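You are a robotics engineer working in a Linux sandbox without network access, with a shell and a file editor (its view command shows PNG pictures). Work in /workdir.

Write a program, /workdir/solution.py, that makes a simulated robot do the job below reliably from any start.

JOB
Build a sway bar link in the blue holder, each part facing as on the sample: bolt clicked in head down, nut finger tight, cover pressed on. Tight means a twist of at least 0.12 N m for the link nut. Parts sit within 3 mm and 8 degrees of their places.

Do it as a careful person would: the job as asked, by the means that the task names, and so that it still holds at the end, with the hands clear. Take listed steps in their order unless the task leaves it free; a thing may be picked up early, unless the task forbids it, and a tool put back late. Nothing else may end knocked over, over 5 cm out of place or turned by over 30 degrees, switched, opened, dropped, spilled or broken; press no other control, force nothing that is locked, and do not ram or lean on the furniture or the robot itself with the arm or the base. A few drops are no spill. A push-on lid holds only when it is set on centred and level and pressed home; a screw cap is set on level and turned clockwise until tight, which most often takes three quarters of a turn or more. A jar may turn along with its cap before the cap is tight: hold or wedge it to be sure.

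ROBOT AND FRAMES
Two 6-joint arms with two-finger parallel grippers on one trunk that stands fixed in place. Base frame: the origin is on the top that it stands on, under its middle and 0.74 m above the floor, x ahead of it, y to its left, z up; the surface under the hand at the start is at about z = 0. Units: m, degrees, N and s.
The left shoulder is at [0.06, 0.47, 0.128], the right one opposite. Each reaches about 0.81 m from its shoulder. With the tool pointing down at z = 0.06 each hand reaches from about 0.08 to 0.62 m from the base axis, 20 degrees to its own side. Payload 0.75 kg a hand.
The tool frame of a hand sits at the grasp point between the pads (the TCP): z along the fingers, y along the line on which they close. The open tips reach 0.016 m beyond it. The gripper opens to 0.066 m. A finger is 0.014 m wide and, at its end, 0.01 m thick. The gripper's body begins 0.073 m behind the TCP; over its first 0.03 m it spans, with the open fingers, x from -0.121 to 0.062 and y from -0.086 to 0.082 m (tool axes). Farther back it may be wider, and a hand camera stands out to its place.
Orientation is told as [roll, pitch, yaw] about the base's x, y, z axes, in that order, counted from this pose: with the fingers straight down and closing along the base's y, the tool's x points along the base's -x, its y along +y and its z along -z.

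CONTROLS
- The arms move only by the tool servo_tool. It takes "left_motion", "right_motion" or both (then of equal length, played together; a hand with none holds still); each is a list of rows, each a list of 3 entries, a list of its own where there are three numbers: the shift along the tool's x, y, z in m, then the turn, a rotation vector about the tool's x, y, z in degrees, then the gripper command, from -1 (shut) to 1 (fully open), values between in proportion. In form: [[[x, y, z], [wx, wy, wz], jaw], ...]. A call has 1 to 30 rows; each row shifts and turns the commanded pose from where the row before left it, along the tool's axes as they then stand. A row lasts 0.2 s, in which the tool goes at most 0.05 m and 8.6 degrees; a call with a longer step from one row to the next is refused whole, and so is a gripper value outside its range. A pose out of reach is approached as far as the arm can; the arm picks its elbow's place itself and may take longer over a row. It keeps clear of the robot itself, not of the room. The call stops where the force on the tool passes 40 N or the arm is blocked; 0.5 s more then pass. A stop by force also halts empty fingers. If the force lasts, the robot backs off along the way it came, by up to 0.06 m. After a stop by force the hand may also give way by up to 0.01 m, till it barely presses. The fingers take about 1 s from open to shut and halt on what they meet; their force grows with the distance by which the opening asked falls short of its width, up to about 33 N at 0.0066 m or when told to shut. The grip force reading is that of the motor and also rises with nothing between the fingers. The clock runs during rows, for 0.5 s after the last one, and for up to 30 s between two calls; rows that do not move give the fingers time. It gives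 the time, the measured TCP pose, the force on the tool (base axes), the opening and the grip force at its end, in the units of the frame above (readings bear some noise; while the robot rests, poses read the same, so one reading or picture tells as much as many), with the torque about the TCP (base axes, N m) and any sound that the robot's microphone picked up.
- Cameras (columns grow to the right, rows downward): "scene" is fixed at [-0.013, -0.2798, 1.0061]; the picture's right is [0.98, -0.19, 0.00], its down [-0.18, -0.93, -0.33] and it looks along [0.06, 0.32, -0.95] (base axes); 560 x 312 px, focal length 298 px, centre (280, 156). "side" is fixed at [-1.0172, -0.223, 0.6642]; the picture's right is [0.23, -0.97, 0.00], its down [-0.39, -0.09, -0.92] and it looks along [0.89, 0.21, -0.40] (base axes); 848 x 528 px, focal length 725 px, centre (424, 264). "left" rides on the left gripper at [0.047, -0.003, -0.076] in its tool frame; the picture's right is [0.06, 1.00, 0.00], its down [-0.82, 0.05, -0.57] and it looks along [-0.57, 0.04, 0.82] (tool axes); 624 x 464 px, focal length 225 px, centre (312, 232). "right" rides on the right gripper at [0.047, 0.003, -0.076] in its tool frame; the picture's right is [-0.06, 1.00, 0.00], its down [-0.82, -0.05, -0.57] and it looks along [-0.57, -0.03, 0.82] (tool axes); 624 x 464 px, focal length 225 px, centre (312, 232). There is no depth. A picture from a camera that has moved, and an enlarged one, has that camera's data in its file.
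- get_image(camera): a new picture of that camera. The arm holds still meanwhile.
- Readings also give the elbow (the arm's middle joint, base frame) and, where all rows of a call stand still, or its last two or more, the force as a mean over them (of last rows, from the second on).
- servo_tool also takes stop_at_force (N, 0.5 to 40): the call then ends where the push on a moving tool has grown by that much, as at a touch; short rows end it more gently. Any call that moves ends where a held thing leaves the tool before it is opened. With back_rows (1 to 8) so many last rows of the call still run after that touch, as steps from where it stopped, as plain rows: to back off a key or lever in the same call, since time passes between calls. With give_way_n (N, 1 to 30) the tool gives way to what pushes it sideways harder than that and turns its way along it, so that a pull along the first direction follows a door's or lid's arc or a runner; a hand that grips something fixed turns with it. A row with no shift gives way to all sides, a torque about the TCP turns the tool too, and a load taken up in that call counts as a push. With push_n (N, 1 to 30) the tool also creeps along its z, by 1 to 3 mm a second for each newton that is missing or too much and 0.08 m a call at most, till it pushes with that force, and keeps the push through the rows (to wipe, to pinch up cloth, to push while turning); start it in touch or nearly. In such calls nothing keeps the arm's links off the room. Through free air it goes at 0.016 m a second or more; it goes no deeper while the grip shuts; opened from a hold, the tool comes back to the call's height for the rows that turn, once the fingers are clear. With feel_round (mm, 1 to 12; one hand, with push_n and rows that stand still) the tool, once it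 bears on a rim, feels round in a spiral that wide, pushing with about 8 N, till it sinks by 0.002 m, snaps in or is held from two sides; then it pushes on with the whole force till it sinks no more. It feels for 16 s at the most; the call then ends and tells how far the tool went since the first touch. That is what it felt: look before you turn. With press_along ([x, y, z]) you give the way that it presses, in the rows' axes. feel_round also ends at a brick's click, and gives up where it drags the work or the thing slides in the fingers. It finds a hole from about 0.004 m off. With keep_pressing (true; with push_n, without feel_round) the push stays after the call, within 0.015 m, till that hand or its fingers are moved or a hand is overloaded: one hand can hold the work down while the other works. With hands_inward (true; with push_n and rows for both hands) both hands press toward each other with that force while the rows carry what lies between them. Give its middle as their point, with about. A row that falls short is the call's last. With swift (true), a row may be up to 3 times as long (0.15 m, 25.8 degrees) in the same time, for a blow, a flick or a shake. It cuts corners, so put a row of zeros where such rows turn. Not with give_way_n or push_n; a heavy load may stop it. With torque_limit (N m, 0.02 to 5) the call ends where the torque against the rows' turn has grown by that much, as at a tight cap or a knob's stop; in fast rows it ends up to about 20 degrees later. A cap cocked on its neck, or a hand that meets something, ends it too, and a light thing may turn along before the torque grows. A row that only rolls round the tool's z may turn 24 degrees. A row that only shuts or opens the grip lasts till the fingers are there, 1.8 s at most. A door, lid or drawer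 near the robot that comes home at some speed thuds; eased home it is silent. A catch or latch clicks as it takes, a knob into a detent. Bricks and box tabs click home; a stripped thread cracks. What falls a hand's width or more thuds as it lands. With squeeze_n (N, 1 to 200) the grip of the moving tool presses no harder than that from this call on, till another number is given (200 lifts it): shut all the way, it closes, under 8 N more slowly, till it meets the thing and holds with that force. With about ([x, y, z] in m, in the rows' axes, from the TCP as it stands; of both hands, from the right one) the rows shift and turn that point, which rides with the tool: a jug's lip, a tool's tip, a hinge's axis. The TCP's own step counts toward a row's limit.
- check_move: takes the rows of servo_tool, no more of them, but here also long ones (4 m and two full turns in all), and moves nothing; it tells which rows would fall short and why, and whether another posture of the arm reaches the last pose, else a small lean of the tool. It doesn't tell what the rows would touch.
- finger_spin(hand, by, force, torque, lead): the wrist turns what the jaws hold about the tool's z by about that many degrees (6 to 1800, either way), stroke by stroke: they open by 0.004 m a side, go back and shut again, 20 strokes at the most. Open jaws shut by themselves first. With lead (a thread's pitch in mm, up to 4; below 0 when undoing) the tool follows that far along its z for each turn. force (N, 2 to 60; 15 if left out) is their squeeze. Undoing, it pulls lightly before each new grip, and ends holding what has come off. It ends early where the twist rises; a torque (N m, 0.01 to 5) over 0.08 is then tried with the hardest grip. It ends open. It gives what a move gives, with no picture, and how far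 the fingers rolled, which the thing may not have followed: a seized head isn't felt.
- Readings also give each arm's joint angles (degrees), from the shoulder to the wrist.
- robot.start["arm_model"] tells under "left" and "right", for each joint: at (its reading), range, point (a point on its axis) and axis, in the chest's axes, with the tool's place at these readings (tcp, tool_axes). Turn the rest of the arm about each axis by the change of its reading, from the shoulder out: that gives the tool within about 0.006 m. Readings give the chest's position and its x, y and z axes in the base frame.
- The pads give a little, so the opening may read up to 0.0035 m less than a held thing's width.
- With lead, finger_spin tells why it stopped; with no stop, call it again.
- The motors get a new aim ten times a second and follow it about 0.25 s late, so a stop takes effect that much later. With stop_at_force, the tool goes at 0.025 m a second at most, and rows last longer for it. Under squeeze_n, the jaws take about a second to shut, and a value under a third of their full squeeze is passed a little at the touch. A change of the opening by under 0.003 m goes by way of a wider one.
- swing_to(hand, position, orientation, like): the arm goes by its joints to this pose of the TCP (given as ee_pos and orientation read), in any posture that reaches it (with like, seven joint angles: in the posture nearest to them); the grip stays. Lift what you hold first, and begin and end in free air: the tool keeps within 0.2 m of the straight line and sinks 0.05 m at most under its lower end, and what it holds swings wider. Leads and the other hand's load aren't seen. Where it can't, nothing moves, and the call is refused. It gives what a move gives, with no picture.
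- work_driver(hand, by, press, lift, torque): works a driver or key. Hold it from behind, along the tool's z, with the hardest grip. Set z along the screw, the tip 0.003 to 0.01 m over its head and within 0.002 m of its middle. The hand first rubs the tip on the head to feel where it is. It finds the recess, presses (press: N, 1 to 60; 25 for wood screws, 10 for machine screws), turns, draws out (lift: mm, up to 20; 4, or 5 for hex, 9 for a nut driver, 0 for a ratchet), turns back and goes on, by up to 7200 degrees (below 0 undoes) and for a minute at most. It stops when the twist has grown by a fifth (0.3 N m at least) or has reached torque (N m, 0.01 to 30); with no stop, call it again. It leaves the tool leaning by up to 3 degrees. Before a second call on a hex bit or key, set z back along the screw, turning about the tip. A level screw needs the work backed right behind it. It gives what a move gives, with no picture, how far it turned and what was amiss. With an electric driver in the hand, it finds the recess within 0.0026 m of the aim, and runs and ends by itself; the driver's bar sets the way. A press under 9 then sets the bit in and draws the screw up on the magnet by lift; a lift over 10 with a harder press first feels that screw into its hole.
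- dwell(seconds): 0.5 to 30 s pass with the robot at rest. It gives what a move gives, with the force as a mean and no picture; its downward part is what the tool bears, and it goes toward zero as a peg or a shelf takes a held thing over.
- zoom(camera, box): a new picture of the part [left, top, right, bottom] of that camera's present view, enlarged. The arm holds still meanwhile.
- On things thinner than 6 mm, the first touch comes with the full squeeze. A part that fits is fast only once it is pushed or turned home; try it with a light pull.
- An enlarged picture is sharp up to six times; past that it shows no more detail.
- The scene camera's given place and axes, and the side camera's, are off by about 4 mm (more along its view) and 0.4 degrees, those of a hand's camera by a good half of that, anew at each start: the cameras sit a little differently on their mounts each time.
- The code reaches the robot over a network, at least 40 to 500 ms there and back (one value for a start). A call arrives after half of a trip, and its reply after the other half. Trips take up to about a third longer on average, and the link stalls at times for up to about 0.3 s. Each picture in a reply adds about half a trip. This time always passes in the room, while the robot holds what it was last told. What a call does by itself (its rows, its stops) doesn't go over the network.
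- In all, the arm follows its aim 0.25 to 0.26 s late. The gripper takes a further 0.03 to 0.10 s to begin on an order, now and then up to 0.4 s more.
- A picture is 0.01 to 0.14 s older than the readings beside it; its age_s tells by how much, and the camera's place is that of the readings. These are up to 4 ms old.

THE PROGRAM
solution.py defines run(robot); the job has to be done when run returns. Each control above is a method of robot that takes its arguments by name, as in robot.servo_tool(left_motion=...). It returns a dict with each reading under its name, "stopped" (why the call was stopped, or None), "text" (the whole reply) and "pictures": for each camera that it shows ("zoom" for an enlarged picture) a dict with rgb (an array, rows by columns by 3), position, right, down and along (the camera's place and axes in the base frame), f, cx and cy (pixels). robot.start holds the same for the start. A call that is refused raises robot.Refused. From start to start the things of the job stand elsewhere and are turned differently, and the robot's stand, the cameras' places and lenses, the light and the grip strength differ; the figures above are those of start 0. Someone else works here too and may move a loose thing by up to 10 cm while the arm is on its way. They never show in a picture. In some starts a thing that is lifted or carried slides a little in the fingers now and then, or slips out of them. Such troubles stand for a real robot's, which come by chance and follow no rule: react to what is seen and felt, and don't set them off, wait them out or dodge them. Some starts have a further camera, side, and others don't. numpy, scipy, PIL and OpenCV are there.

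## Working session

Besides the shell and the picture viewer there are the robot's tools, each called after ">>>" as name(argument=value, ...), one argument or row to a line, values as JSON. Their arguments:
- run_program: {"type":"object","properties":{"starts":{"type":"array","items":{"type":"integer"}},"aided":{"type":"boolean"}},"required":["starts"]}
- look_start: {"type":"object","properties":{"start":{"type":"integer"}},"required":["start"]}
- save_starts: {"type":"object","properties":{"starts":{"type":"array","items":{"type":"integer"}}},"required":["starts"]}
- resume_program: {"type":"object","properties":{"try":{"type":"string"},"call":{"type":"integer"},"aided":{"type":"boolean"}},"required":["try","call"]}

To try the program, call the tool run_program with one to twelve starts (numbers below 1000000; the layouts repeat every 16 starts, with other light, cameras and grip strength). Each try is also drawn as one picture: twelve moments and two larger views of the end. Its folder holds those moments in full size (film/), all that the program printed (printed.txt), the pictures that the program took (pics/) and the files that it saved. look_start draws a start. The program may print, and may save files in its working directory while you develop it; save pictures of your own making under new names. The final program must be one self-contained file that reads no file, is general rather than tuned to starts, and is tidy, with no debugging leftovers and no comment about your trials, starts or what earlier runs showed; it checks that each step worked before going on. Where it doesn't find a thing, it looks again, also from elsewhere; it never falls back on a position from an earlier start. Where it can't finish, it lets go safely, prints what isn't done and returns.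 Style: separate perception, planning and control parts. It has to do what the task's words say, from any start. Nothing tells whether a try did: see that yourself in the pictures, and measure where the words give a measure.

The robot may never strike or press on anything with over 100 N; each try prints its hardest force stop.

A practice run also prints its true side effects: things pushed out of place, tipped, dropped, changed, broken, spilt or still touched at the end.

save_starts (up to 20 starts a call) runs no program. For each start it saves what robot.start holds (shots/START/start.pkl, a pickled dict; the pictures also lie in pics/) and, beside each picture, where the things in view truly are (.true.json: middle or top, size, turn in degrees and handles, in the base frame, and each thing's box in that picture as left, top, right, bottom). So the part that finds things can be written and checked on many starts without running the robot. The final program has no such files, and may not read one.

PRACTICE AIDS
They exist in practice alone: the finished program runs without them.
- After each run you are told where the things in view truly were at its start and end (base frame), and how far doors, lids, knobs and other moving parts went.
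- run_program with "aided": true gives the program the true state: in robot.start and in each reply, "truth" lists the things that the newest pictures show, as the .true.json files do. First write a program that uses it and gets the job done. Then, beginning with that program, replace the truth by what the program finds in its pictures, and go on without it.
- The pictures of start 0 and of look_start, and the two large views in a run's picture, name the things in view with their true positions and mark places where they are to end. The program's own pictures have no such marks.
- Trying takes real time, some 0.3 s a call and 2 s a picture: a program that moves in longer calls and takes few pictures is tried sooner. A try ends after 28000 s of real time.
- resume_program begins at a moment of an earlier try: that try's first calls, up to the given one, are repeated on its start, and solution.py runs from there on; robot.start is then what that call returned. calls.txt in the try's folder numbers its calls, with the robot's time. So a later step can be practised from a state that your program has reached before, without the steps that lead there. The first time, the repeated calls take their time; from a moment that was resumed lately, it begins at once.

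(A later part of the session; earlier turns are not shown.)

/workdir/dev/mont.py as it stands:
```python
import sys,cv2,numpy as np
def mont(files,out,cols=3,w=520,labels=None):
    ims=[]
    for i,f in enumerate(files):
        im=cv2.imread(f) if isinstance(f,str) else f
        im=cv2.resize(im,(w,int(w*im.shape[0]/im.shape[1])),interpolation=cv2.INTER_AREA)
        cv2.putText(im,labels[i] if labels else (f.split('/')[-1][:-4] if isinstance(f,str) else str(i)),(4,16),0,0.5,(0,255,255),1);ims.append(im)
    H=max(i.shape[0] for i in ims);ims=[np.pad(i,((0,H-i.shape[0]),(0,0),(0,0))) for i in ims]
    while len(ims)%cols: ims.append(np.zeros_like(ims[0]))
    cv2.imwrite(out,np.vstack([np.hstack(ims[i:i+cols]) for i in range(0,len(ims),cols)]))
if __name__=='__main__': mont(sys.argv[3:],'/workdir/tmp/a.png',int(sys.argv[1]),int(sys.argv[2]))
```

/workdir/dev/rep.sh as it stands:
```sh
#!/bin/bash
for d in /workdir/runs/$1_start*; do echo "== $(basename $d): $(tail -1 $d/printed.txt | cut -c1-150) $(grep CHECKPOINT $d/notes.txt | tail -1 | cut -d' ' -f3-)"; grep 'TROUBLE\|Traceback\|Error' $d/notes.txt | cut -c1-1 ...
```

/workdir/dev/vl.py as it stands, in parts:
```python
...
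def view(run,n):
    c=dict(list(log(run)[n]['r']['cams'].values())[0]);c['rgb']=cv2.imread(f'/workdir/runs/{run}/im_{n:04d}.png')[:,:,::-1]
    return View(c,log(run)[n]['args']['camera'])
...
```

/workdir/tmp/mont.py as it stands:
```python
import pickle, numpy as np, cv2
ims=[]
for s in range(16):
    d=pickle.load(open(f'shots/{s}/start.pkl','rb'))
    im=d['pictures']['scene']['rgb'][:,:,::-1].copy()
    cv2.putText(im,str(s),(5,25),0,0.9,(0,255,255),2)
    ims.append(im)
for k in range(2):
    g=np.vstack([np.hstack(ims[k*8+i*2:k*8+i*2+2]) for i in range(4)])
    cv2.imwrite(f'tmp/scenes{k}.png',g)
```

>>> run_program(
  starts=[111,112,109,110,99,108,104,97],
)

```text
start 111: the program ran to its end; ended at 775 s after 419 calls; force stops 1, the hardest at 41 N; side effects: none; picture: runs/046_start111/film.png
truly, at the start (base frame, m): dished washer middle [0.183, 0.255, 0.023], turned -94.0 degrees; red bushing middle [0.0, 0.246, 0.01], turned 46.0 degrees; red bushing middle [-0.019, -0.099, 0.029], turned -91.0 degrees; dished washer middle [0.11, -0.165, 0.018], turned -91.0 degrees; black spacer middle [0.05, 0.343, 0.008], turned 85.0 degrees; dished washer middle [0.046, -0.099, 0.023], turned -91.0 degrees; red bushing middle [0.264, -0.066, 0.01], turned -160.0 degrees; red bushing middle [0.248, 0.25, 0.029], turned -94.0 degrees; dished washer middle [0.124, 0.325, 0.018], turned -94.0 degrees; long link bolt middle [0.253, 0.315, 0.091], turned -94.0 degrees; link nut middle [-0.02, -0.164, 0.023], turned -91.0 degrees; yellow nut cover middle [-0.02, -0.27, 0.009], turned 90.0 degrees; washer fluid jug middle [0.54, -0.42, 0.135], turned -82.0 degrees; bolt board middle [0.186, 0.29, 0.017], turned -94.0 degrees; sample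 sign middle [0.34, -0.165, 0.023], turned -90.0 degrees; grease tube middle [0.54, 0.41, 0.075], turned -96.0 degrees
truly, at the end (base frame, m): dished washer middle [0.12, 0.05, 0.033], turned -99.0 degrees; red bushing middle [0.12, 0.051, 0.041], turned 67.0 degrees; red bushing middle [-0.019, -0.099, 0.029], turned -91.0 degrees; dished washer middle [0.11, -0.165, 0.018], turned -91.0 degrees; black spacer middle [0.242, 0.085, 0.008], turned 119.0 degrees; dished washer middle [0.046, -0.099, 0.023], turned -91.0 degrees; red bushing middle [0.264, -0.066, 0.01], turned -160.0 degrees; red bushing middle [0.12, 0.051, 0.062], turned -132.0 degrees; dished washer middle [0.12, 0.05, 0.071], turned -110.0 degrees; long link bolt middle [0.12, 0.05, 0.104], turned -151.0 degrees; link nut middle [-0.02, -0.164, 0.023], turned -91.0 degrees; yellow nut cover middle [-0.02, -0.27, 0.009], turned 90.0 degrees; washer fluid jug middle [0.54, -0.42, 0.135], turned -82.0 degrees; bolt board middle [0.184, 0.292, 0.017], turned -94.0 degrees; grease tube middle [0.54, 0.41, 0.075], turned -96.0 degrees; sample sign middle [0.34, -0.165, 0.023], turned -90.0 degrees
Trying again: a spacer is not where it was seen.
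Trying again: a spacer is not where it was seen.
Trying again: a spacer is not where it was seen.
Trying again: a spacer is not where it was seen.
Trying again: a spacer is not where it was seen.
Trying again: a spacer is not where it was seen.
Trying again: a spacer is not where it was seen.
Trying again: a spacer is not where it was seen.
Trying again: the left arm was stopped: stopped in row 2 (left hand): the force on the tool passed its limit at 41 N (the readings are from after the stop); the commanded pose is now the measured one.
Stopped, because a spacer is not where it was seen. Not done: spacer, washer, bushing, bushing, washer, nut, cover

start 112: the program ran to its end; ended at 1144 s after 790 calls; force stops 0; side effects: none; picture: runs/046_start112/film.png
truly, at the start (base frame, m): dished washer middle [0.058, 0.124, 0.023], turned -73.0 degrees; red bushing middle [-0.071, 0.221, 0.014], turned -158.0 degrees; red bushing middle [0.008, -0.259, 0.029], turned -66.0 degrees; dished washer middle [0.153, -0.267, 0.018], turned -66.0 degrees; black spacer middle [0.097, -0.028, 0.036], turned 175.0 degrees; dished washer middle [0.068, -0.233, 0.023], turned -66.0 degrees; red bushing middle [0.056, -0.181, 0.01], turned 121.0 degrees; red bushing middle [0.12, 0.143, 0.029], turned -73.0 degrees; dished washer middle [-0.023, 0.167, 0.018], turned -73.0 degrees; long link bolt middle [0.101, 0.205, 0.091], turned -73.0 degrees; link nut middle [0.034, -0.319, 0.023], turned -66.0 degrees; yellow nut cover middle [0.074, -0.344, 0.018], turned -62.0 degrees; sample link middle [0.29, -0.14, 0.094], turned -90.0 degrees; sample sign middle [0.29, -0.265, 0.023], turned -90.0 degrees; washer fluid jug middle [0.49, -0.52, 0.135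], turned -82.0 degrees; grease tube middle [0.49, 0.31, 0.075], turned -96.0 degrees
truly, at the end (base frame, m): dished washer middle [0.07, -0.05, 0.132], turned -62.0 degrees; red bushing middle [0.07, -0.05, 0.041], turned 2.0 degrees; red bushing middle [0.071, -0.05, 0.062], turned -90.0 degrees; dished washer middle [0.07, -0.05, 0.07], turned -33.0 degrees; black spacer middle [0.07, -0.05, 0.101], turned -108.0 degrees; dished washer middle [0.07, -0.05, 0.033], turned -43.0 degrees; red bushing middle [0.07, -0.05, 0.141], turned 123.0 degrees; red bushing middle [0.07, -0.051, 0.162], turned -74.0 degrees; dished washer middle [0.07, -0.05, 0.17], turned -64.0 degrees; long link bolt middle [0.07, -0.05, 0.104], turned -91.0 degrees; link nut middle [0.07, -0.05, 0.178], turned -82.0 degrees; yellow nut cover middle [0.07, -0.05, 0.183], turned -7.0 degrees; washer fluid jug middle [0.49, -0.52, 0.135], turned -82.0 degrees; sample sign middle [0.29, -0.265, 0.023], turned -90.0 degrees; grease tube middle [0.49, 0.31, 0.075], turned -96.0 degrees; nut board middle [0.082, -0.265, 0.013], turned -66.0 degrees
Trying again: the left hand does not get where it should.
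The link is built: bolt clicked in, nut tight, cover pressed on.

start 109: the program ran to its end; ended at 1283 s after 748 calls; force stops 0; side effects: none; picture: runs/046_start109/film.png
truly, at the start (base frame, m): dished washer middle [0.233, 0.13, 0.023], turned -92.0 degrees; red bushing middle [0.256, 0.005, 0.01], turned -126.0 degrees; red bushing middle [0.072, -0.188, 0.029], turned -95.0 degrees; dished washer middle [0.196, -0.263, 0.018], turned -95.0 degrees; black spacer middle [0.14, -0.095, 0.036], turned 139.0 degrees; dished washer middle [0.137, -0.193, 0.023], turned -95.0 degrees; red bushing middle [0.092, -0.344, 0.01], turned -20.0 degrees; red bushing middle [0.298, 0.128, 0.029], turned -92.0 degrees; dished washer middle [0.17, 0.197, 0.018], turned -92.0 degrees; long link bolt middle [0.3, 0.193, 0.091], turned -92.0 degrees; link nut middle [0.067, -0.253, 0.023], turned -95.0 degrees; yellow nut cover middle [0.203, 0.028, 0.009], turned 169.0 degrees; sample link middle [0.34, -0.14, 0.094], turned -90.0 degrees; bolt board middle [0.234, 0.165, 0.017], turned -92.0 degrees; sample sign middle [0.34, -0.265, 0.023], turned -90.0 degrees; grease tube middle [0.54, 0.31, 0.075], turned -96.0 degrees
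truly, at the end (base frame, m): dished washer middle [0.12, -0.051, 0.132], turned -118.0 degrees; red bushing middle [0.12, -0.05, 0.141], turned -149.0 degrees; red bushing middle [0.12, -0.05, 0.062], turned -106.0 degrees; dished washer middle [0.12, -0.05, 0.07], turned -74.0 degrees; black spacer middle [0.12, -0.05, 0.101], turned -165.0 degrees; dished washer middle [0.12, -0.05, 0.032], turned -99.0 degrees; red bushing middle [0.12, -0.05, 0.041], turned -55.0 degrees; red bushing middle [0.12, -0.05, 0.161], turned -133.0 degrees; dished washer middle [0.12, -0.05, 0.17], turned -109.0 degrees; long link bolt middle [0.12, -0.05, 0.104], turned -149.0 degrees; link nut middle [0.12, -0.05, 0.178], turned 179.0 degrees; yellow nut cover middle [0.12, -0.05, 0.183], turned 164.0 degrees; washer fluid jug middle [0.54, -0.52, 0.135], turned -82.0 degrees; sample sign middle [0.34, -0.265, 0.023], turned -90.0 degrees; nut board middle [0.134, -0.228, 0.013], turned -95.0 degrees; grease tube middle [0.54, 0.31, 0.075], turned -96.0 degrees
The link is built: bolt clicked in, nut tight, cover pressed on.

start 110: the program ran to its end; ended at 1174 s after 800 calls; force stops 0; side effects: none; picture: runs/046_start110/film.png
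truly, at the start (base frame, m): dished washer middle [0.266, 0.187, 0.023], turned -51.0 degrees; red bushing middle [0.072, 0.319, 0.01], turned 166.0 degrees; red bushing middle [0.018, -0.165, 0.029], turned -101.0 degrees; dished washer middle [0.132, -0.255, 0.018], turned -101.0 degrees; black spacer middle [0.14, -0.015, 0.036], turned 151.0 degrees; dished washer middle [0.081, -0.178, 0.023], turned -101.0 degrees; red bushing middle [0.114, -0.071, 0.01], turned -174.0 degrees; red bushing middle [0.317, 0.227, 0.029], turned -51.0 degrees; dished washer middle [0.175, 0.197, 0.018], turned -51.0 degrees; long link bolt middle [0.277, 0.278, 0.091], turned -51.0 degrees; link nut middle [0.005, -0.229, 0.023], turned -101.0 degrees; yellow nut cover middle [0.222, -0.174, 0.009], turned 76.0 degrees; sample link middle [0.34, -0.09, 0.094], turned -90.0 degrees; sample sign middle [0.34, -0.215, 0.023], turned -90.0 degrees; bolt board middle [0.245, 0.214, 0.017], turned -51.0 degrees; grease tube middle [0.54, 0.36, 0.075], turned -96.0 degrees
truly, at the end (base frame, m): dished washer middle [0.121, 0.0, 0.132], turned -107.0 degrees; red bushing middle [0.12, 0.0, 0.141], turned 87.0 degrees; red bushing middle [0.12, 0.0, 0.062], turned -123.0 degrees; dished washer middle [0.121, 0.0, 0.07], turned -95.0 degrees; black spacer middle [0.119, 0.0, 0.101], turned 109.0 degrees; dished washer middle [0.12, 0.0, 0.032], turned -124.0 degrees; red bushing middle [0.12, 0.0, 0.041], turned -176.0 degrees; red bushing middle [0.12, -0.001, 0.161], turned -92.0 degrees; dished washer middle [0.12, -0.001, 0.17], turned -68.0 degrees; long link bolt middle [0.12, 0.0, 0.104], turned -89.0 degrees; link nut middle [0.12, 0.0, 0.178], turned 179.0 degrees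; yellow nut cover middle [0.12, 0.0, 0.183], turned 97.0 degrees; washer fluid jug middle [0.54, -0.47, 0.135], turned -82.0 degrees; grease tube middle [0.54, 0.36, 0.075], turned -96.0 degrees; bolt board middle [0.244, 0.214, 0.017], turned -51.0 degrees; sample sign middle [0.34, -0.215, 0.023], turned -90.0 degrees
The link is built: bolt clicked in, nut tight, cover pressed on.

start 99: the program ran to its end; ended at 1187 s after 660 calls; force stops 0; side effects: none; picture: runs/046_start99/film.png
truly, at the start (base frame, m): dished washer middle [0.198, -0.151, 0.023], turned 77.0 degrees; red bushing middle [0.153, -0.316, 0.01], turned -149.0 degrees; red bushing middle [0.251, 0.193, 0.029], turned 97.0 degrees; dished washer middle [0.115, 0.242, 0.018], turned 97.0 degrees; black spacer middle [-0.003, -0.195, 0.028], turned -174.0 degrees; dished washer middle [0.187, 0.185, 0.023], turned 97.0 degrees; red bushing middle [0.297, 0.276, 0.01], turned 24.0 degrees; red bushing middle [0.134, -0.137, 0.029], turned 77.0 degrees; dished washer middle [0.247, -0.228, 0.018], turned 77.0 degrees; long link bolt middle [0.12, -0.2, 0.091], turned 77.0 degrees; link nut middle [0.244, 0.257, 0.023], turned 97.0 degrees; yellow nut cover middle [0.031, 0.301, 0.009], turned -62.0 degrees; bolt board middle [0.19, -0.185, 0.017], turned 77.0 degrees; nut board middle [0.183, 0.22, 0.013], turned 97.0 degrees
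truly, at the end (base frame, m): dished washer middle [0.13, 0.0, 0.032], turned 81.0 degrees; red bushing middle [0.13, 0.0, 0.141], turned -4.0 degrees; red bushing middle [0.13, 0.0, 0.161], turned 60.0 degrees; dished washer middle [0.13, 0.0, 0.17], turned 81.0 degrees; black spacer middle [0.129, 0.0, 0.101], turned 163.0 degrees; dished washer middle [0.13, 0.0, 0.132], turned 75.0 degrees; red bushing middle [0.13, -0.001, 0.041], turned -40.0 degrees; red bushing middle [0.131, 0.0, 0.062], turned 77.0 degrees; dished washer middle [0.13, 0.0, 0.07], turned 106.0 degrees; long link bolt middle [0.13, 0.0, 0.104], turned 91.0 degrees; link nut middle [0.13, 0.0, 0.178], turned 18.0 degrees; yellow nut cover middle [0.13, 0.0, 0.183], turned 93.0 degrees; nut board middle [0.181, 0.222, 0.013], turned 97.0 degrees; bolt board middle [0.19, -0.186, 0.017], turned 77.0 degrees
The link is built: bolt clicked in, nut tight, cover pressed on.

start 108: the program ran to its end; ended at 1120 s after 703 calls; force stops 0; side effects: none; picture: runs/046_start108/film.png
truly, at the start (base frame, m): dished washer middle [0.073, 0.175, 0.023], turned -70.0 degrees; red bushing middle [0.258, 0.123, 0.01], turned -98.0 degrees; red bushing middle [0.077, -0.154, 0.029], turned -76.0 degrees; dished washer middle [0.219, -0.187, 0.018], turned -76.0 degrees; black spacer middle [0.056, 0.061, 0.008], turned 74.0 degrees; dished washer middle [0.14, -0.139, 0.023], turned -76.0 degrees; red bushing middle [0.189, -0.185, 0.023], turned -99.0 degrees; red bushing middle [0.135, 0.197, 0.029], turned -70.0 degrees; dished washer middle [-0.01, 0.215, 0.018], turned -70.0 degrees; long link bolt middle [0.113, 0.258, 0.091], turned -70.0 degrees; link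 nut middle [0.093, -0.218, 0.023], turned -76.0 degrees; yellow nut cover middle [0.329, 0.107, 0.009], turned 10.0 degrees; sample link middle [0.34, -0.04, 0.094], turned -90.0 degrees; sample sign middle [0.34, -0.165, 0.023], turned -90.0 degrees; nut board middle [0.149, -0.173, 0.013], turned -76.0 degrees; bolt board middle [0.062, 0.208, 0.017], turned -70.0 degrees
truly, at the end (base frame, m): dished washer middle [0.119, 0.05, 0.132], turned -80.0 degrees; red bushing middle [0.12, 0.05, 0.041], turned -124.0 degrees; red bushing middle [0.12, 0.05, 0.062], turned -81.0 degrees; dished washer middle [0.121, 0.05, 0.07], turned -2.0 degrees; black spacer middle [0.12, 0.05, 0.101], turned -117.0 degrees; dished washer middle [0.12, 0.049, 0.033], turned -82.0 degrees; red bushing middle [0.12, 0.05, 0.141], turned -43.0 degrees; red bushing middle [0.12, 0.05, 0.162], turned -68.0 degrees; dished washer middle [0.119, 0.05, 0.17], turned -34.0 degrees; long link bolt middle [0.12, 0.05, 0.104], turned -91.0 degrees; link nut middle [0.12, 0.05, 0.178], turned -97.0 degrees; yellow nut cover middle [0.12, 0.05, 0.183], turned -15.0 degrees; washer fluid jug middle [0.54, -0.42, 0.135], turned -82.0 degrees; grease tube middle [0.54, 0.41, 0.075], turned -96.0 degrees; sample sign middle [0.34, -0.165, 0.023], turned -90.0 degrees; nut board middle [0.149, -0.174, 0.013], turned -76.0 degrees
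The link is built: bolt clicked in, nut tight, cover pressed on.

start 104: the program ran to its end; ended at 1175 s after 722 calls; force stops 0; side effects: none; picture: runs/046_start104/film.png
truly, at the start (base frame, m): dished washer middle [0.047, 0.209, 0.023], turned -96.0 degrees; red bushing middle [0.216, -0.016, 0.01], turned 173.0 degrees; red bushing middle [0.047, -0.157, 0.029], turned -81.0 degrees; dished washer middle [0.185, -0.201, 0.018], turned -81.0 degrees; black spacer middle [0.282, 0.077, 0.028], turned 33.0 degrees; dished washer middle [0.111, -0.147, 0.023], turned -81.0 degrees; red bushing middle [0.159, 0.124, 0.01], turned 114.0 degrees; red bushing middle [0.112, 0.202, 0.029], turned -96.0 degrees; dished washer middle [-0.011, 0.28, 0.018], turned -96.0 degrees; long link bolt middle [0.119, 0.266, 0.091], turned -96.0 degrees; link nut middle [0.057, -0.221, 0.023], turned -81.0 degrees; yellow nut cover middle [0.289, -0.134, 0.009], turned 140.0 degrees; washer fluid jug middle [0.54, -0.42, 0.135], turned -82.0 degrees; sample sign middle [0.34, -0.165, 0.023], turned -90.0 degrees; grease tube middle [0.54, 0.41, 0.075], turned -96.0 degrees; bolt board middle [0.051, 0.243, 0.017], turned -96.0 degrees
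truly, at the end (base frame, m): dished washer middle [0.119, 0.05, 0.132], turned -110.0 degrees; red bushing middle [0.12, 0.05, 0.041], turned 163.0 degrees; red bushing middle [0.121, 0.05, 0.062], turned -131.0 degrees; dished washer middle [0.12, 0.05, 0.07], turned -69.0 degrees; black spacer middle [0.119, 0.05, 0.101], turned -7.0 degrees; dished washer middle [0.12, 0.049, 0.033], turned -96.0 degrees; red bushing middle [0.12, 0.05, 0.141], turned 94.0 degrees; red bushing middle [0.12, 0.05, 0.162], turned -95.0 degrees; dished washer middle [0.119, 0.05, 0.17], turned -60.0 degrees; long link bolt middle [0.12, 0.05, 0.104], turned -90.0 degrees; link nut middle [0.12, 0.05, 0.178], turned -90.0 degrees; yellow nut cover middle [0.12, 0.05, 0.183], turned -161.0 degrees; washer fluid jug middle [0.54, -0.42, 0.135], turned -82.0 degrees; grease tube middle [0.54, 0.41, 0.075], turned -96.0 degrees; sample sign middle [0.34, -0.165, 0.023], turned -90.0 degrees; bolt board middle [0.051, 0.244, 0.017], turned -96.0 degrees
The link is built: bolt clicked in, nut tight, cover pressed on.

start 97: the program ran to its end; ended at 1056 s after 844 calls; force stops 0; side effects: none; picture: runs/046_start97/film.png
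truly, at the start (base frame, m): dished washer middle [0.177, -0.175, 0.023], turned 97.0 degrees; red bushing middle [-0.013, -0.219, 0.01], turned -97.0 degrees; red bushing middle [0.151, 0.164, 0.029], turned 92.0 degrees; dished washer middle [0.018, 0.223, 0.018], turned 92.0 degrees; black spacer middle [0.151, -0.088, 0.028], turned 28.0 degrees; dished washer middle [0.086, 0.161, 0.023], turned 92.0 degrees; red bushing middle [0.008, 0.307, 0.01], turned 73.0 degrees; red bushing middle [0.112, -0.183, 0.029], turned 97.0 degrees; dished washer middle [0.249, -0.231, 0.018], turned 97.0 degrees; long link bolt middle [0.121, -0.248, 0.091], turned 97.0 degrees; link nut middle [0.148, 0.229, 0.023], turned 92.0 degrees; yellow nut cover middle [0.222, 0.051, 0.009], turned 139.0 degrees; bolt board middle [0.181, -0.21, 0.017], turned 97.0 degrees; nut board middle [0.084, 0.196, 0.013], turned 92.0 degrees
truly, at the end (base frame, m): dished washer middle [0.13, 0.0, 0.032], turned 157.0 degrees; red bushing middle [0.13, 0.0, 0.041], turned -114.0 degrees; red bushing middle [0.13, 0.0, 0.161], turned 74.0 degrees; dished washer middle [0.13, 0.0, 0.17], turned 103.0 degrees; black spacer middle [0.131, 0.0, 0.101], turned 33.0 degrees; dished washer middle [0.13, 0.001, 0.132], turned 66.0 degrees; red bushing middle [0.13, 0.0, 0.141], turned 45.0 degrees; red bushing middle [0.13, 0.0, 0.062], turned 96.0 degrees; dished washer middle [0.13, 0.001, 0.07], turned 130.0 degrees; long link bolt middle [0.13, 0.0, 0.104], turned 90.0 degrees; link nut middle [0.13, 0.0, 0.178], turned 18.0 degrees; yellow nut cover middle [0.13, 0.0, 0.183], turned 144.0 degrees; bolt board middle [0.18, -0.213, 0.017], turned 98.0 degrees; nut board middle [0.084,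 0.198, 0.013], turned 92.0 degrees
The link is built: bolt clicked in, nut tight, cover pressed on.
```

```bash
cd /workdir/dev; ./rep.sh 046
```

```text
== 046_start104: The link is built: bolt clicked in, nut tight, cover pressed on. held cover t=1131
== 046_start108: The link is built: bolt clicked in, nut tight, cover pressed on. held cover t=1090
== 046_start109: The link is built: bolt clicked in, nut tight, cover pressed on. held cover t=1245
== 046_start110: The link is built: bolt clicked in, nut tight, cover pressed on. held cover t=1142
== 046_start111: Stopped, because a spacer is not where it was seen. Not done: spacer, washer, bushing, bushing, washer, nut, cover step 5 t=432
[244] a spacer is not where it was seen
[284] a spacer is not where it was seen
[300] a spacer is not where it was seen
[314] a spacer is not where it was seen
[332] a spacer is not where it was seen
[346] a spacer is not where it was seen
== 046_start112: The link is built: bolt clicked in, nut tight, cover pressed on. held cover t=1102
[145] the left hand does not get where it should
== 046_start97: The link is built: bolt clicked in, nut tight, cover pressed on. held cover t=1017
== 046_start99: The link is built: bolt clicked in, nut tight, cover pressed on. held cover t=1149
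```

```bash
cd /workdir; awk -F'[][]' '$2>=215 && $2<=335' runs/046_start111/notes.txt | cut -c1-230; awk -F'[][]' '$2>=130 && $2<=150' runs/046_start112/notes.txt | cut -c1-200
```

```text
[215] TAKE washer ('bolt board', 2) left cost 0.4 clearance 7 bite 3.5 axis [-0.11  0.23 -0.97]
[217] refit washer 0.82 [ 1.08  0.35 -0.78 -0.11 -0.79  0.  ] [119.83 323.48  16.82]
[219] refit washer 0.79 [ 0.11  0.11  0.32 -0.18  0.26 -0.  ] [119.94 323.59  17.14]
[219] settled 0 [ 0.53  0.34 -0.49] 0.64 [-0.07 -0.11 -0.37]
[222] settled 2 [-0.04  0.54  0.54] 0.77 [ 0.2   0.31 -0.44]
[223] gripped 31.2 [ 1.18  0.04 -0.34]
[225] load 0.75 [ 0.14  0.11  0.44 -0.23  0.34 -0.09] [ 3.44  0.11 13.29] [-14.47   0.38  55.44]
[225] OFFER left cost 0.6 [-81.88  25.41  61.47  -0.9  107.72  -2.04]
[225] CHECKPOINT held washer t=399
[227] load 0.74 [-0.01 -0.    0.01  0.42  0.11  0.19] [ 3.43  0.1  13.3 ] [-14.37  -0.07  55.46]
[228] sight 0.81 144 [-0.55 -0.31  0.71  0.16 -0.54  0.11] [116.35  48.48 174.71]
[229] settled 0 [ 0.1  -0.11 -0.41] 0.1 [0.36 0.01 0.04]
[230] load 0.73 [ 0.01  0.01 -0.01  0.09  0.34 -0.07] [ 3.44  0.11 13.29] [-14.04  -0.14  55.55]
[230] settled 0 [-0.37  0.25 -0.75] 0.54 [ 0.11 -0.06  0.12]
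[231] sunk [ 0.1  -0.41 -8.3 ]
[232] load 0.71 [-0.02 -0.01  0.05 -0.15 -0.06 -0.12] [ 3.42  0.1  13.33] [-14.1    0.03  55.53]
[233] down [  0.13  -0.51 -32.71]
[234] down [  0.02  -0.74 -53.87]
[235] down [ -0.02   0.11 -82.1 ]
[240] sight 0.69 310 [ 0.35 -1.04 -0.23  0.01  0.21 -0.  ] [117.25  47.74  69.77]
[240] CHECKPOINT step 5 t=432
[244] examined spacer [  42.51 -165.16   36.68] [-0.03  0.05  1.  ] -> [  45.7  -155.38   37.43] [-0.04  0.11  0.99] [(0.18, 7), (0.14, 4), (0.13, 5), (0.12, 2), (0.11, 93)]
[244] TROUBLE a spacer is not where it was seen
[256] sample 0.8880462 2.178162 [ 0.32 -0.04] [ 0.34 -0.04  0.  ] 0.6118879624448718
[256]    seen spacer [ 33.8  -46.72   7.57] [-0.84 -0.49 -0.22] 0.21 0.57
[256]    seen spacer [ 45.2  340.78   8.33] [-0.99  0.1  -0.04] 0.67 0.79
[256]    seen spacer [ 328.06 -179.25   27.57] [0.03 0.04 1.  ] 0.38 0.18
[256]    seen spacer [ 327.22 -155.78   27.28] [-0.02  0.05  1.  ] 0.42 0.31
[256]    seen spacer [ 333.06 -138.17   27.5 ] [ 0.04 -0.03  1.  ] 0.27 0.24
[256]    seen spacer [  42.39 -165.66   36.43] [-0.03  0.04  1.  ] 0.46 0.66
[256]    seen spacer [234.86 306.62  36.49] [-0.03 -0.03  1.  ] 0.33 0.61
[256]    seen spacer [ 323.29 -152.75   27.8 ] [-0.15  0.08  0.99] 0.5 0.76
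[258] examined spacer [ 45.2  340.78   8.33] [-0.99  0.1  -0.04] -> [ 47.02 342.46   6.67] [-1.    0.07 -0.01] [(0.64, 90), (0.36, 94), (0.44, 94), (0.31, 90), (0.03, 3)]
[261] TAKE spacer None left cost 1.2 clearance 2 bite 8.0 axis [ 0.04  0.5  -0.87]
[263] refit spacer 0.51 [ 4.15 -1.83  3.94  0.04  0.54  0.05] [ 51.18 340.63  10.6 ]
[265] refit spacer 0.52 [-4.52  1.17 -2.62 -0.16 -2.06 -0.45] [ 46.66 341.8    7.99]
[266] settled 1 [ 0.5   0.83 -1.47] 0.42 [ 0.38 -0.28  0.53]
[270] settled 3 [ 0.29  2.47 -1.35] 0.93 [0.39 0.46 0.05]
[271] gripped 54.5 [ 1.18 -0.01  2.25]
[273] load 0.75 [-0.33  0.67  1.93  2.46  0.13  0.74] [-2.26  0.67 21.99] [  0.43 -57.29  -0.97]
[273] SET DOWN [238.29  81.62  31.3 ] axis [ 0.  0. -1.] tilt 89.02684924777512
[277] set [ 0.42  1.91 -0.57] [-3.7  5.4  0.7]
[282] examined spacer [240.42  81.91   8.74] [-0.87 -0.49  0.01] -> [238.09  84.31   9.92] [-0.9  -0.43  0.1 ] [(0.44, 85), (0.44, 85), (0.42, 92), (0.16, 89), (0.04, 4)]
[282] TAKE spacer None left cost 1.1 clearance 7 bite 7.1 axis [-0.52 -0.25 -0.81]
[284] refit spacer 0.28 [ 0.98 -2.07 -0.73  1.36 -2.88 -0.22] [239.08  82.24   9.19]
[284] TROUBLE a spacer is not where it was seen
[296] sample 0.88873374 2.1560779 [ 0.32 -0.04] [ 0.34 -0.04  0.  ] 0.6115984699921946
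[296]    seen spacer [ 34.12 -47.07   7.54] [-0.84 -0.48 -0.24] 0.21 0.56
[296]    seen spacer [238.41  83.85   7.5 ] [-0.87 -0.49 -0.02] 0.68 0.8
[296]    seen spacer [ 328.08 -179.24   27.56] [0.03 0.04 1.  ] 0.38 0.17
[296]    seen spacer [ 333.01 -136.38   27.55] [0.05 0.05 1.  ] 0.35 0.28
[296]    seen spacer [  42.37 -165.67   36.42] [-0.03  0.04  1.  ] 0.46 0.66
[296]    seen spacer [ 323.31 -152.69   27.72] [-0.15  0.07  0.99] 0.5 0.77
[298] examined spacer [238.41  83.85   7.5 ] [-0.87 -0.49 -0.02] -> [237.96  84.61  10.3 ] [-0.9  -0.43  0.1 ] [(0.45, 84), (0.45, 84), (0.33, 91), (0.19, 86), (0.03, 2)]
[298] TAKE spacer None left cost 1.7 clearance 7 bite 5.5 axis [ 0.37  0.18 -0.91]
[300] refit spacer 0.22 [ 0.82 -1.76 -1.68  0.63 -1.29  0.04] [238.78  82.84   8.62]
[300] TROUBLE a spacer is not where it was seen
[312] sample 0.88826257 2.1658263 [ 0.32 -0.04] [ 0.34 -0.04  0.  ] 0.6150345870984547
[312]    seen spacer [ 34.29 -46.25   7.53] [-0.82 -0.52 -0.25] 0.2 0.57
[312]    seen spacer [238.41  83.85   7.46] [-0.87 -0.49 -0.02] 0.67 0.79
[312]    seen spacer [ 328.08 -179.26   27.59] [0.03 0.03 1.  ] 0.39 0.18
[312]    seen spacer [ 327.26 -155.76   27.26] [-0.01  0.05  1.  ] 0.42 0.31
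[312]    seen spacer [ 333.04 -136.43   27.49] [0.05 0.05 1.  ] 0.34 0.28
[312]    seen spacer [  42.3  -165.46   36.56] [-0.03  0.04  1.  ] 0.48 0.66
[312]    seen spacer [ 323.31 -152.69   27.72] [-0.15  0.07  0.99] 0.5 0.76
[314] examined spacer [  42.3  -165.46   36.56] [-0.03  0.04  1.  ] -> [  45.46 -161.79   28.96] [-0.03  0.03  1.  ] [(0.14, 3), (0.1, 4), (0.07, 90), (0.08, 3), (0.06, 4)]
[314] TROUBLE a spacer is not where it was seen
[326] sample 0.888428 2.1461754 [ 0.32 -0.04] [ 0.34 -0.04  0.  ] 0.6107731440251815
[326]    seen spacer [ 33.61 -46.8    7.4 ] [-0.87 -0.48 -0.08] 0.25 0.56
[326]    seen spacer [238.41  83.86   7.46] [-0.87 -0.49 -0.02] 0.68 0.79
[326]    seen spacer [ 328.07 -179.24   27.56] [0.03 0.04 1.  ] 0.38 0.17
[326]    seen spacer [ 327.24 -155.76   27.29] [-0.02  0.05  1.  ] 0.42 0.31
[326]    seen spacer [ 332.95 -136.39   27.51] [0.05 0.05 1.  ] 0.34 0.28
[326]    seen spacer [  42.27 -165.52   36.52] [-0.03  0.04  1.  ] 0.47 0.66
[326]    seen spacer [ 323.29 -152.71   27.76] [-0.15  0.07  0.99] 0.5 0.76
[328] examined spacer [238.41  83.86   7.46] [-0.87 -0.49 -0.02] -> [238.27  84.45  10.  ] [-0.9  -0.43  0.09] [(0.46, 85), (0.46, 85), (0.38, 83), (0.22, 92), (0.03, 2)]
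[328] TAKE spacer None left cost 3.6 clearance 7 bite 6.6 axis [-0.64 -0.31 -0.7 ]
[330] refit spacer 0.31 [-0.1  -1.35  3.18  0.45 -0.08  2.99] [238.18  83.1   13.18]
[332] refit spacer 0.27 [ 0.3   0.18 -0.32  0.03 -0.08 -0.11] [238.48  83.28  12.86]
[332] TROUBLE a spacer is not where it was seen
[133] examined bushing [-72.32 219.08  13.21] [-0.33  0.94  0.06] -> [-72.16 218.12  12.95] [-0.38  0.92  0.  ] [(0.79, 90), (0.3, 106), (0.29, 113), (0.26, 123), (0.27, 68)]
[133] TAKE bushing None left cost 2.0 clearance 7 bite 7.0 axis [ 0.25 -0.59 -0.77]
[135] refit bushing 0.78 [ 0.57  1.32 -0.73  0.14  0.06 -0.12] [-71.59 219.44  12.23]
[137] refit bushing 0.79 [0.12 0.08 0.19 0.01 0.01 0.03] [-71.47 219.52  12.42]
[137] settled 0 [ 0.71 -0.79  0.71] 1.05 [-0.26 -0.46 -0.7 ]
[138] settled 0 [ 0.63 -0.39  0.03] 0.68 [ 0.2  -0.65 -0.22]
[139] gripped 26.4 [ 1.08  1.32 -0.44]
[141] load 0.76 [ 0.66  0.16  0.23 -0.08  0.01 -0.16] [3.81 0.16 9.47] [-44.06  -0.21 -36.62]
[141] OFFER left cost 1.2 [-88.31   3.61 103.99  -4.01  22.2    4.7 ]
[141] CHECKPOINT held bushing t=287
[143] load 0.79 [ 0.06 -0.02 -0.02 -0.12  0.02 -0.13] [3.88 0.14 9.45] [-44.07  -0.19 -36.61]
[144] sight 0.58 158 [-1.5  -1.76 -2.33 -0.22 -0.19 -0.07] [ 68.62 -54.31 171.67]
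[145] TROUBLE the left hand does not get where it should
[146] OFFER left cost 1.2 [-88.32   3.62 103.99  -3.93  22.18   4.63]
[146] CHECKPOINT held bushing t=300
[148] load 0.78 [ 0.    0.01 -0.   -0.1  -0.01 -0.08] [3.88 0.15 9.45] [-44.06  -0.2  -36.62]
[149] sight 0.58 143 [-1.11 -1.43 -1.23  0.57 -0.03  0.01] [ 69.01 -53.98 172.77]
```

```bash
cd /workdir; cat src/i_scene.py
```

```text
# ======================================================================
# Perception: what is known of the things on the table
# ======================================================================

FLOORS = {"table", *FIXTURES}


class Part:
    def __init__(self, kind, pose, doubt, peg=None):
        self.kind, self.pose, self.doubt, self.peg = kind, pose, doubt, peg
        self.examined, self.unseen = peg is not None, False

    @property
    def balls(self):
        return part_balls(self.kind, self.pose)

    def blocks(self):
        if self.kind is BOLT:
            return [Block(self.pose, (5 * MM, BOLT.half), self.doubt, "bolt"),
                    Block(self.pose * Pose(None, (0, 0, 3.2 * MM - BOLT.half)), (9.3 * MM, 3.2 * MM), self.doubt, "head")]
        return [Block(self.pose, (self.kind.radius, self.kind.half), self.doubt, self.kind.name)]


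class Scene:
    """The fixtures, the parts that wait, the parts that are mounted, and whatever else is in the way."""

    def __init__(self, calibration):
        self.calibration = calibration
        self.fixtures, self.emptied = set(), set()
        self.sample, self.clutter = None, []
        self.table = np.zeros(PLAN.shape[:2], bool)
        self.parts, self.stack, self.mirages = [], [], []

    def fixture(self, name):
        return self.calibration.landmark(name)

    def stocked(self, name):
        """The shape of a fixture with the rings that are still on its pegs."""
        rings = [Placed(kind.shape, place) for k, (kind, place) in enumerate(PEGGED[name])
                 if kind is not BOLT and (name, k) not in self.emptied]
        return Shape(FIXTURES[name].solids + rings, FIXTURES[name].pockets)

    def waiting(self, kind):
        return [part for part in self.parts if part.kind is kind]

    def lacks(self, kind):
        return len(self.waiting(kind)) + sum(part.kind is kind and not part.unseen for part in self.stack) < kind.count

    def floor(self, point):
        """The height of the table or plate under a point."""
        for name in self.fixtures:
            if (np.abs(self.fixture(name).inv(point)[:2]) < FIXTURES[name].high[:2]).all():
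                return 8 * MM if name == "holder" else 9 * MM
        return 0.0

    def on_table(self, point, margin=0.0):
        cell = np.round((point[:2] - PLAN[0, 0]) / CELL).astype(int)
        low, high = cell - int(margin / CELL), cell + int(margin / CELL) + 1
        return (low >= 0).all() and (high <= self.table.shape).all() and self.table[low[0]:high[0], low[1]:high[1]].all()

    def fixed_blocks(self):
        blocks = ROBOT_BLOCKS + OUTSKIRTS + [Block(pose, half, 2 * MM, "clutter") for pose, half in self.clutter]
        if self.sample is not None:
            blocks += [column(self.sample, 0.058, 0, 0.022, 0, "sample"), column(self.sample, 0.018, 0, 0.19, 6 * MM, "sample")]
        for name in self.fixtures:
            pose, half = self.fixture(name), FIXTURES[name].high[:2]
            blocks.append(Block(pose, np.r_[half, self.floor(pose.p)], 0, name))
            blocks += [column(pose(np.array([x, y, 0]) * MM), r * MM, 0, top * MM, 0, "peg") for x, y, r, top in STUDS[name]]
        return blocks

    def blocks(self, but=()):
        return [TABLE] + self.fixed_blocks() + [b for part in self.parts + self.stack if part not in but for b in part.blocks()]

    def screens(self, part):
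        """The tall blocks near a part that may hide it."""
        return [block for block in self.blocks([part]) if block.name not in (*FLOORS, "peg")
                and norm(flat(block.pose.p - part.pose.p)) < 0.15]

    def hiders(self, point, but=()):
        return [hidden_by(part.kind.shape, part.pose) for part in self.stack + self.parts
                if part not in but and norm(flat(part.pose.p - point)) < 0.12]

    def failed_looks(self, part):
        """The ways from which such a part was not found at this place."""
        return [eye - place for kind, place, eye in self.mirages if kind is part.kind and norm(place - part.pose.p) < 0.015]

    def masks(self, view):
        """The view's colours, with the robot's own fixed parts blanked out."""
        view.blind |= silhouette(view, POLE, Pose())
        for shoulder in SHOULDER.values():
            view.blind |= silhouette(view, ARM_FOOT, Pose(None, flat(shoulder)))
        return colour_masks(view)

    def note_fixtures(self, view):
        masks = self.masks(view)
        fits = find_boards(view, masks) if not self.fixtures >= {"bolt board", "nut board"} else {}
        if "holder" not in self.fixtures:
            fits["holder"] = find_holder(view, masks)
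        for name, fit in fits.items():
            if fit and fit.score > 0.33 and name not in self.fixtures:
                self.calibration.place_landmark(name, fit.pose)
                if self.calibration.learn(view, fit, name):
                    self.fixtures.add(name)

    def follow_boards(self, view):
        """Find the boards again if they have been moved."""
        masks = self.masks(view)
        for name in self.fixtures - {"holder"}:
            shape, pose = self.stocked(name), self.fixture(name)
            score = fit_edges(view, shape, pose, spread(1.5 * MM, 0.3 * DEG), (2.5, 1.5, 1.2)).score
            if score < 0.4:
                slabs = [slab * Pose(rot_z(turn)) for slab in find_slabs(view, masks) for turn in (0, np.pi)]
                fits = [fit_flat(view, shape, slab) for slab in slabs if norm(slab.p - pose.p) < 0.13]
                fit = best_of(fits) if fits else Fit(view, pose)
                note('board', name, score, fit.score, fit.pose.p - pose.p)
                if fit.score > max(0.45, score + 0.15):
                    self.calibration.place_landmark(name, fit.pose)
                    self.calibration.learn(view, fit, name)

    def note_surroundings(self, view):
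        masks = self.masks(view)
        seen = cv2.findNonZero((self.table | find_table(view, masks)).astype(np.uint8))
        if seen is not None:
            self.table = cv2.fillConvexPoly(np.zeros(self.table.shape, np.uint8), cv2.convexHull(seen), 1) > 0
        sample = find_sample(view, masks, [self.fixture(name) for name in self.fixtures - {"holder"}])
        if sample is not None and (self.sample is None or view.source == "scene"):
            self.sample = sample
        for pose, half in find_clutter(view, masks, self.table):
            known = [box for box in self.clutter if norm(box[0].p - pose.p) < 0.03]
            if self.floor(pose.p) == 0 and all(norm(half) > 0.9 * norm(box[1]) for box in known):
                self.clutter = [box for box in self.clutter if not any(box is k for k in known)] + [(pose, half)]

    def expect_pegged_parts(self):
        """Put the parts that are still on their pegs where their boards are now believed to be."""
        self.parts = [part for part in self.parts if part.peg is None]
        for name in self.fixtures:
            for k, (kind, place) in enumerate(PEGGED[name]):
                if (name, k) not in self.emptied:
                    self.parts.append(Part(kind, self.fixture(name) * place, 1.5 * MM, (name, k)))

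    def note_layout(self, view):
        self.note_fixtures(view)
        self.note_surroundings(view)
        self.expect_pegged_parts()

    def unknown(self):
        """The names of the things that have not been found."""
        return ([name for name in FIXTURES if name not in self.fixtures] + ["sample"] * (self.sample is None)
                + [kind.name for kind in KINDS if self.lacks(kind)])

    def forget(self, part):
        self.parts.remove(part)
        self.emptied.add(part.peg)

    def note_parts(self, view, kinds=KINDS):
        """Bring the list of waiting parts up to date with a view."""
        masks = self.masks(view)
        background = masks["table"] | masks["wood"] | masks["blue"]
        taken = np.zeros_like(view.blind) if self.sample is None else silhouette(view, SAMPLE_BULK, Pose(None, self.sample))
        if "holder" in self.fixtures:
            taken |= silhouette(view, HOLDER_STUDS, self.fixture("holder"))
        for part in self.stack:
            taken |= silhouette(view, part.kind.shape, part.pose)
        taken = cv2.dilate(taken.astype(np.uint8), disc(3)) > 0
        for kind in kinds:
            plain = kind in (BUSHING, COVER, SPACER)
            for part in self.waiting(kind) if plain else []:
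                outline = silhouette(view, kind.shape, part.pose)
                if outline.any() and view.shows(part.pose.p, 8) and background[outline].mean() > 0.8:
                    self.forget(part)
            if plain or self.lacks(kind):
                self.note_kind(view, masks[kind.colour] & ~taken, kind)

    def likely_poses(self, view, kind, pixel, way):
        pegs = [self.fixture(name) * place for name in self.fixtures for own, place in PEGGED[name] if own is kind]
        pegs = [pose for pose in pegs if norm(view.at_height(pixel, pose.p[2]) - pose.p) < 5 * MM]
        return pegs + resting_poses(view, kind, pixel, self.floor, way)

    def study(self, view, part):
        """Fit a part in a close view, whichever way it lies."""
        kind, expected = part.kind, view.pixels(part.pose.p)
        hiders = self.hiders(part.pose.p, [part])
        found = blobs(view, colour_masks(view)[kind.colour], kind)
        pixel, way = min(found, key=lambda blob: norm(blob[0] - expected), default=(expected, None))
        poses = self.likely_poses(view, kind, pixel, way) + slide_to_edges(view, kind.shape, part.pose, 8 * MM, hiders)
        return best_fit(view, kind, poses, hiders, height=6 * MM)

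    def guesses(self, view, mask, kind):
        """Rough poses for each spot of a view that may be a part, with a test of how well a fitted pose matches it."""
        def match(pose):
            return colour_match(view, mask, kind.shape, pose)
        for pixel, way in blobs(view, mask, kind):
            poses = self.likely_poses(view, kind, pixel, way)
            if max(map(match, poses[:2])) > 0.25:
                yield poses, match
        for pixel, contrast in dark_bores(view) if kind is SPACER else []:
            top = view.at_height(pixel, 2 * kind.half + self.floor(view.at_height(pixel, 2 * kind.half + 4 * MM)))
            yield [Pose(None, top - kind.half * UP)], lambda pose, contrast=contrast: 0.4 + contrast

    def explains(self, view, kind, point):
        """Whether a known part lies on the line of sight to a point."""
        return any(norm(np.cross(part.pose.p - point, unit(point - view.pose.p))) < (5 if part.kind is kind else 10) * MM
                   for part in self.parts)

    def note_kind(self, view, mask, kind):
        solid, found = [block for block in self.fixed_blocks() if block.name not in FIXTURES], []
        for poses, match in self.guesses(view, mask, kind):
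            if self.on_table(poses[0].p) and not self.explains(view, kind, poses[0].p):
                fit = best_fit(view, kind, poses, height=2 * MM)
                note('   seen', kind.name, fit.pose.p * 1000, fit.pose.axis, round(fit.score, 2), round(match(fit.pose), 2))
                free = min(block.distance(fit.pose.p) for block in solid) > 0
                if free and fit.score > 0.25 and match(fit.pose) > 0.4 and fit.score + match(fit.pose) > 0.85:
                    doubted = 0.4 * len(self.failed_looks(Part(kind, fit.pose, 0.0)))
                    found.append((fit.score + match(fit.pose) - doubted, fit.pose))
        for _, pose in sorted(found, key=lambda x: -x[0])[:kind.count]:
            twin = [part for part in self.waiting(kind) if norm(part.pose.p - pose.p) < 0.8 * kind.width]
            if not any(norm(part.pose.p - pose.p) < 4 * MM for part in twin):
                for part in twin:
                    self.forget(part)
                if kind is not SPACER or self.lacks(kind):
                    self.parts.append(Part(kind, pose, 3 * MM))
```

```bash
cd /workdir/dev; grep "seen spacer" ../runs/046_start111/notes.txt | head -12; python3 - <<'E'
from vl import *
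run='046_start111';ims=[]
for n in (282,284,300,330,244):
    v=view(run,n);ims.append(v.rgb[:,:,::-1]);cv2.imwrite(f'/workdir/tmp/t{n}.png',ims[-1]);print(n,v.rgb.shape,v.f)
E
python3 mont.py 3 520 ../tmp/t282.png ../tmp/t284.png ../tmp/t300.png ../tmp/t330.png ../tmp/t244.png
```

```text
[47]    seen spacer [ 29.9  -50.36  27.5 ] [0.1  0.16 0.98] 0.23 0.67
[47]    seen spacer [ 52.35 340.47   7.54] [-1.    0.07  0.01] 0.41 0.76
[47]    seen spacer [ 327.18 -155.7    27.25] [-0.01  0.04  1.  ] 0.45 0.28
[47]    seen spacer [ 332.93 -140.96   27.47] [ 0.   -0.01  1.  ] 0.36 0.26
[47]    seen spacer [  42.51 -165.16   36.68] [-0.03  0.05  1.  ] 0.51 0.67
[47]    seen spacer [ 323.35 -153.29   27.73] [-0.15  0.09  0.98] 0.51 0.69
[256]    seen spacer [ 33.8  -46.72   7.57] [-0.84 -0.49 -0.22] 0.21 0.57
[256]    seen spacer [ 45.2  340.78   8.33] [-0.99  0.1  -0.04] 0.67 0.79
[256]    seen spacer [ 328.06 -179.25   27.57] [0.03 0.04 1.  ] 0.38 0.18
[256]    seen spacer [ 327.22 -155.78   27.28] [-0.02  0.05  1.  ] 0.42 0.31
[256]    seen spacer [ 333.06 -138.17   27.5 ] [ 0.04 -0.03  1.  ] 0.27 0.24
[256]    seen spacer [  42.39 -165.66   36.43] [-0.03  0.04  1.  ] 0.46 0.66
282 (464, 624, 3) 1121.1
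284 (464, 624, 3) 694.1
300 (464, 624, 3) 699.8
330 (464, 624, 3) 749.8
244 (464, 624, 3) 930.9
```

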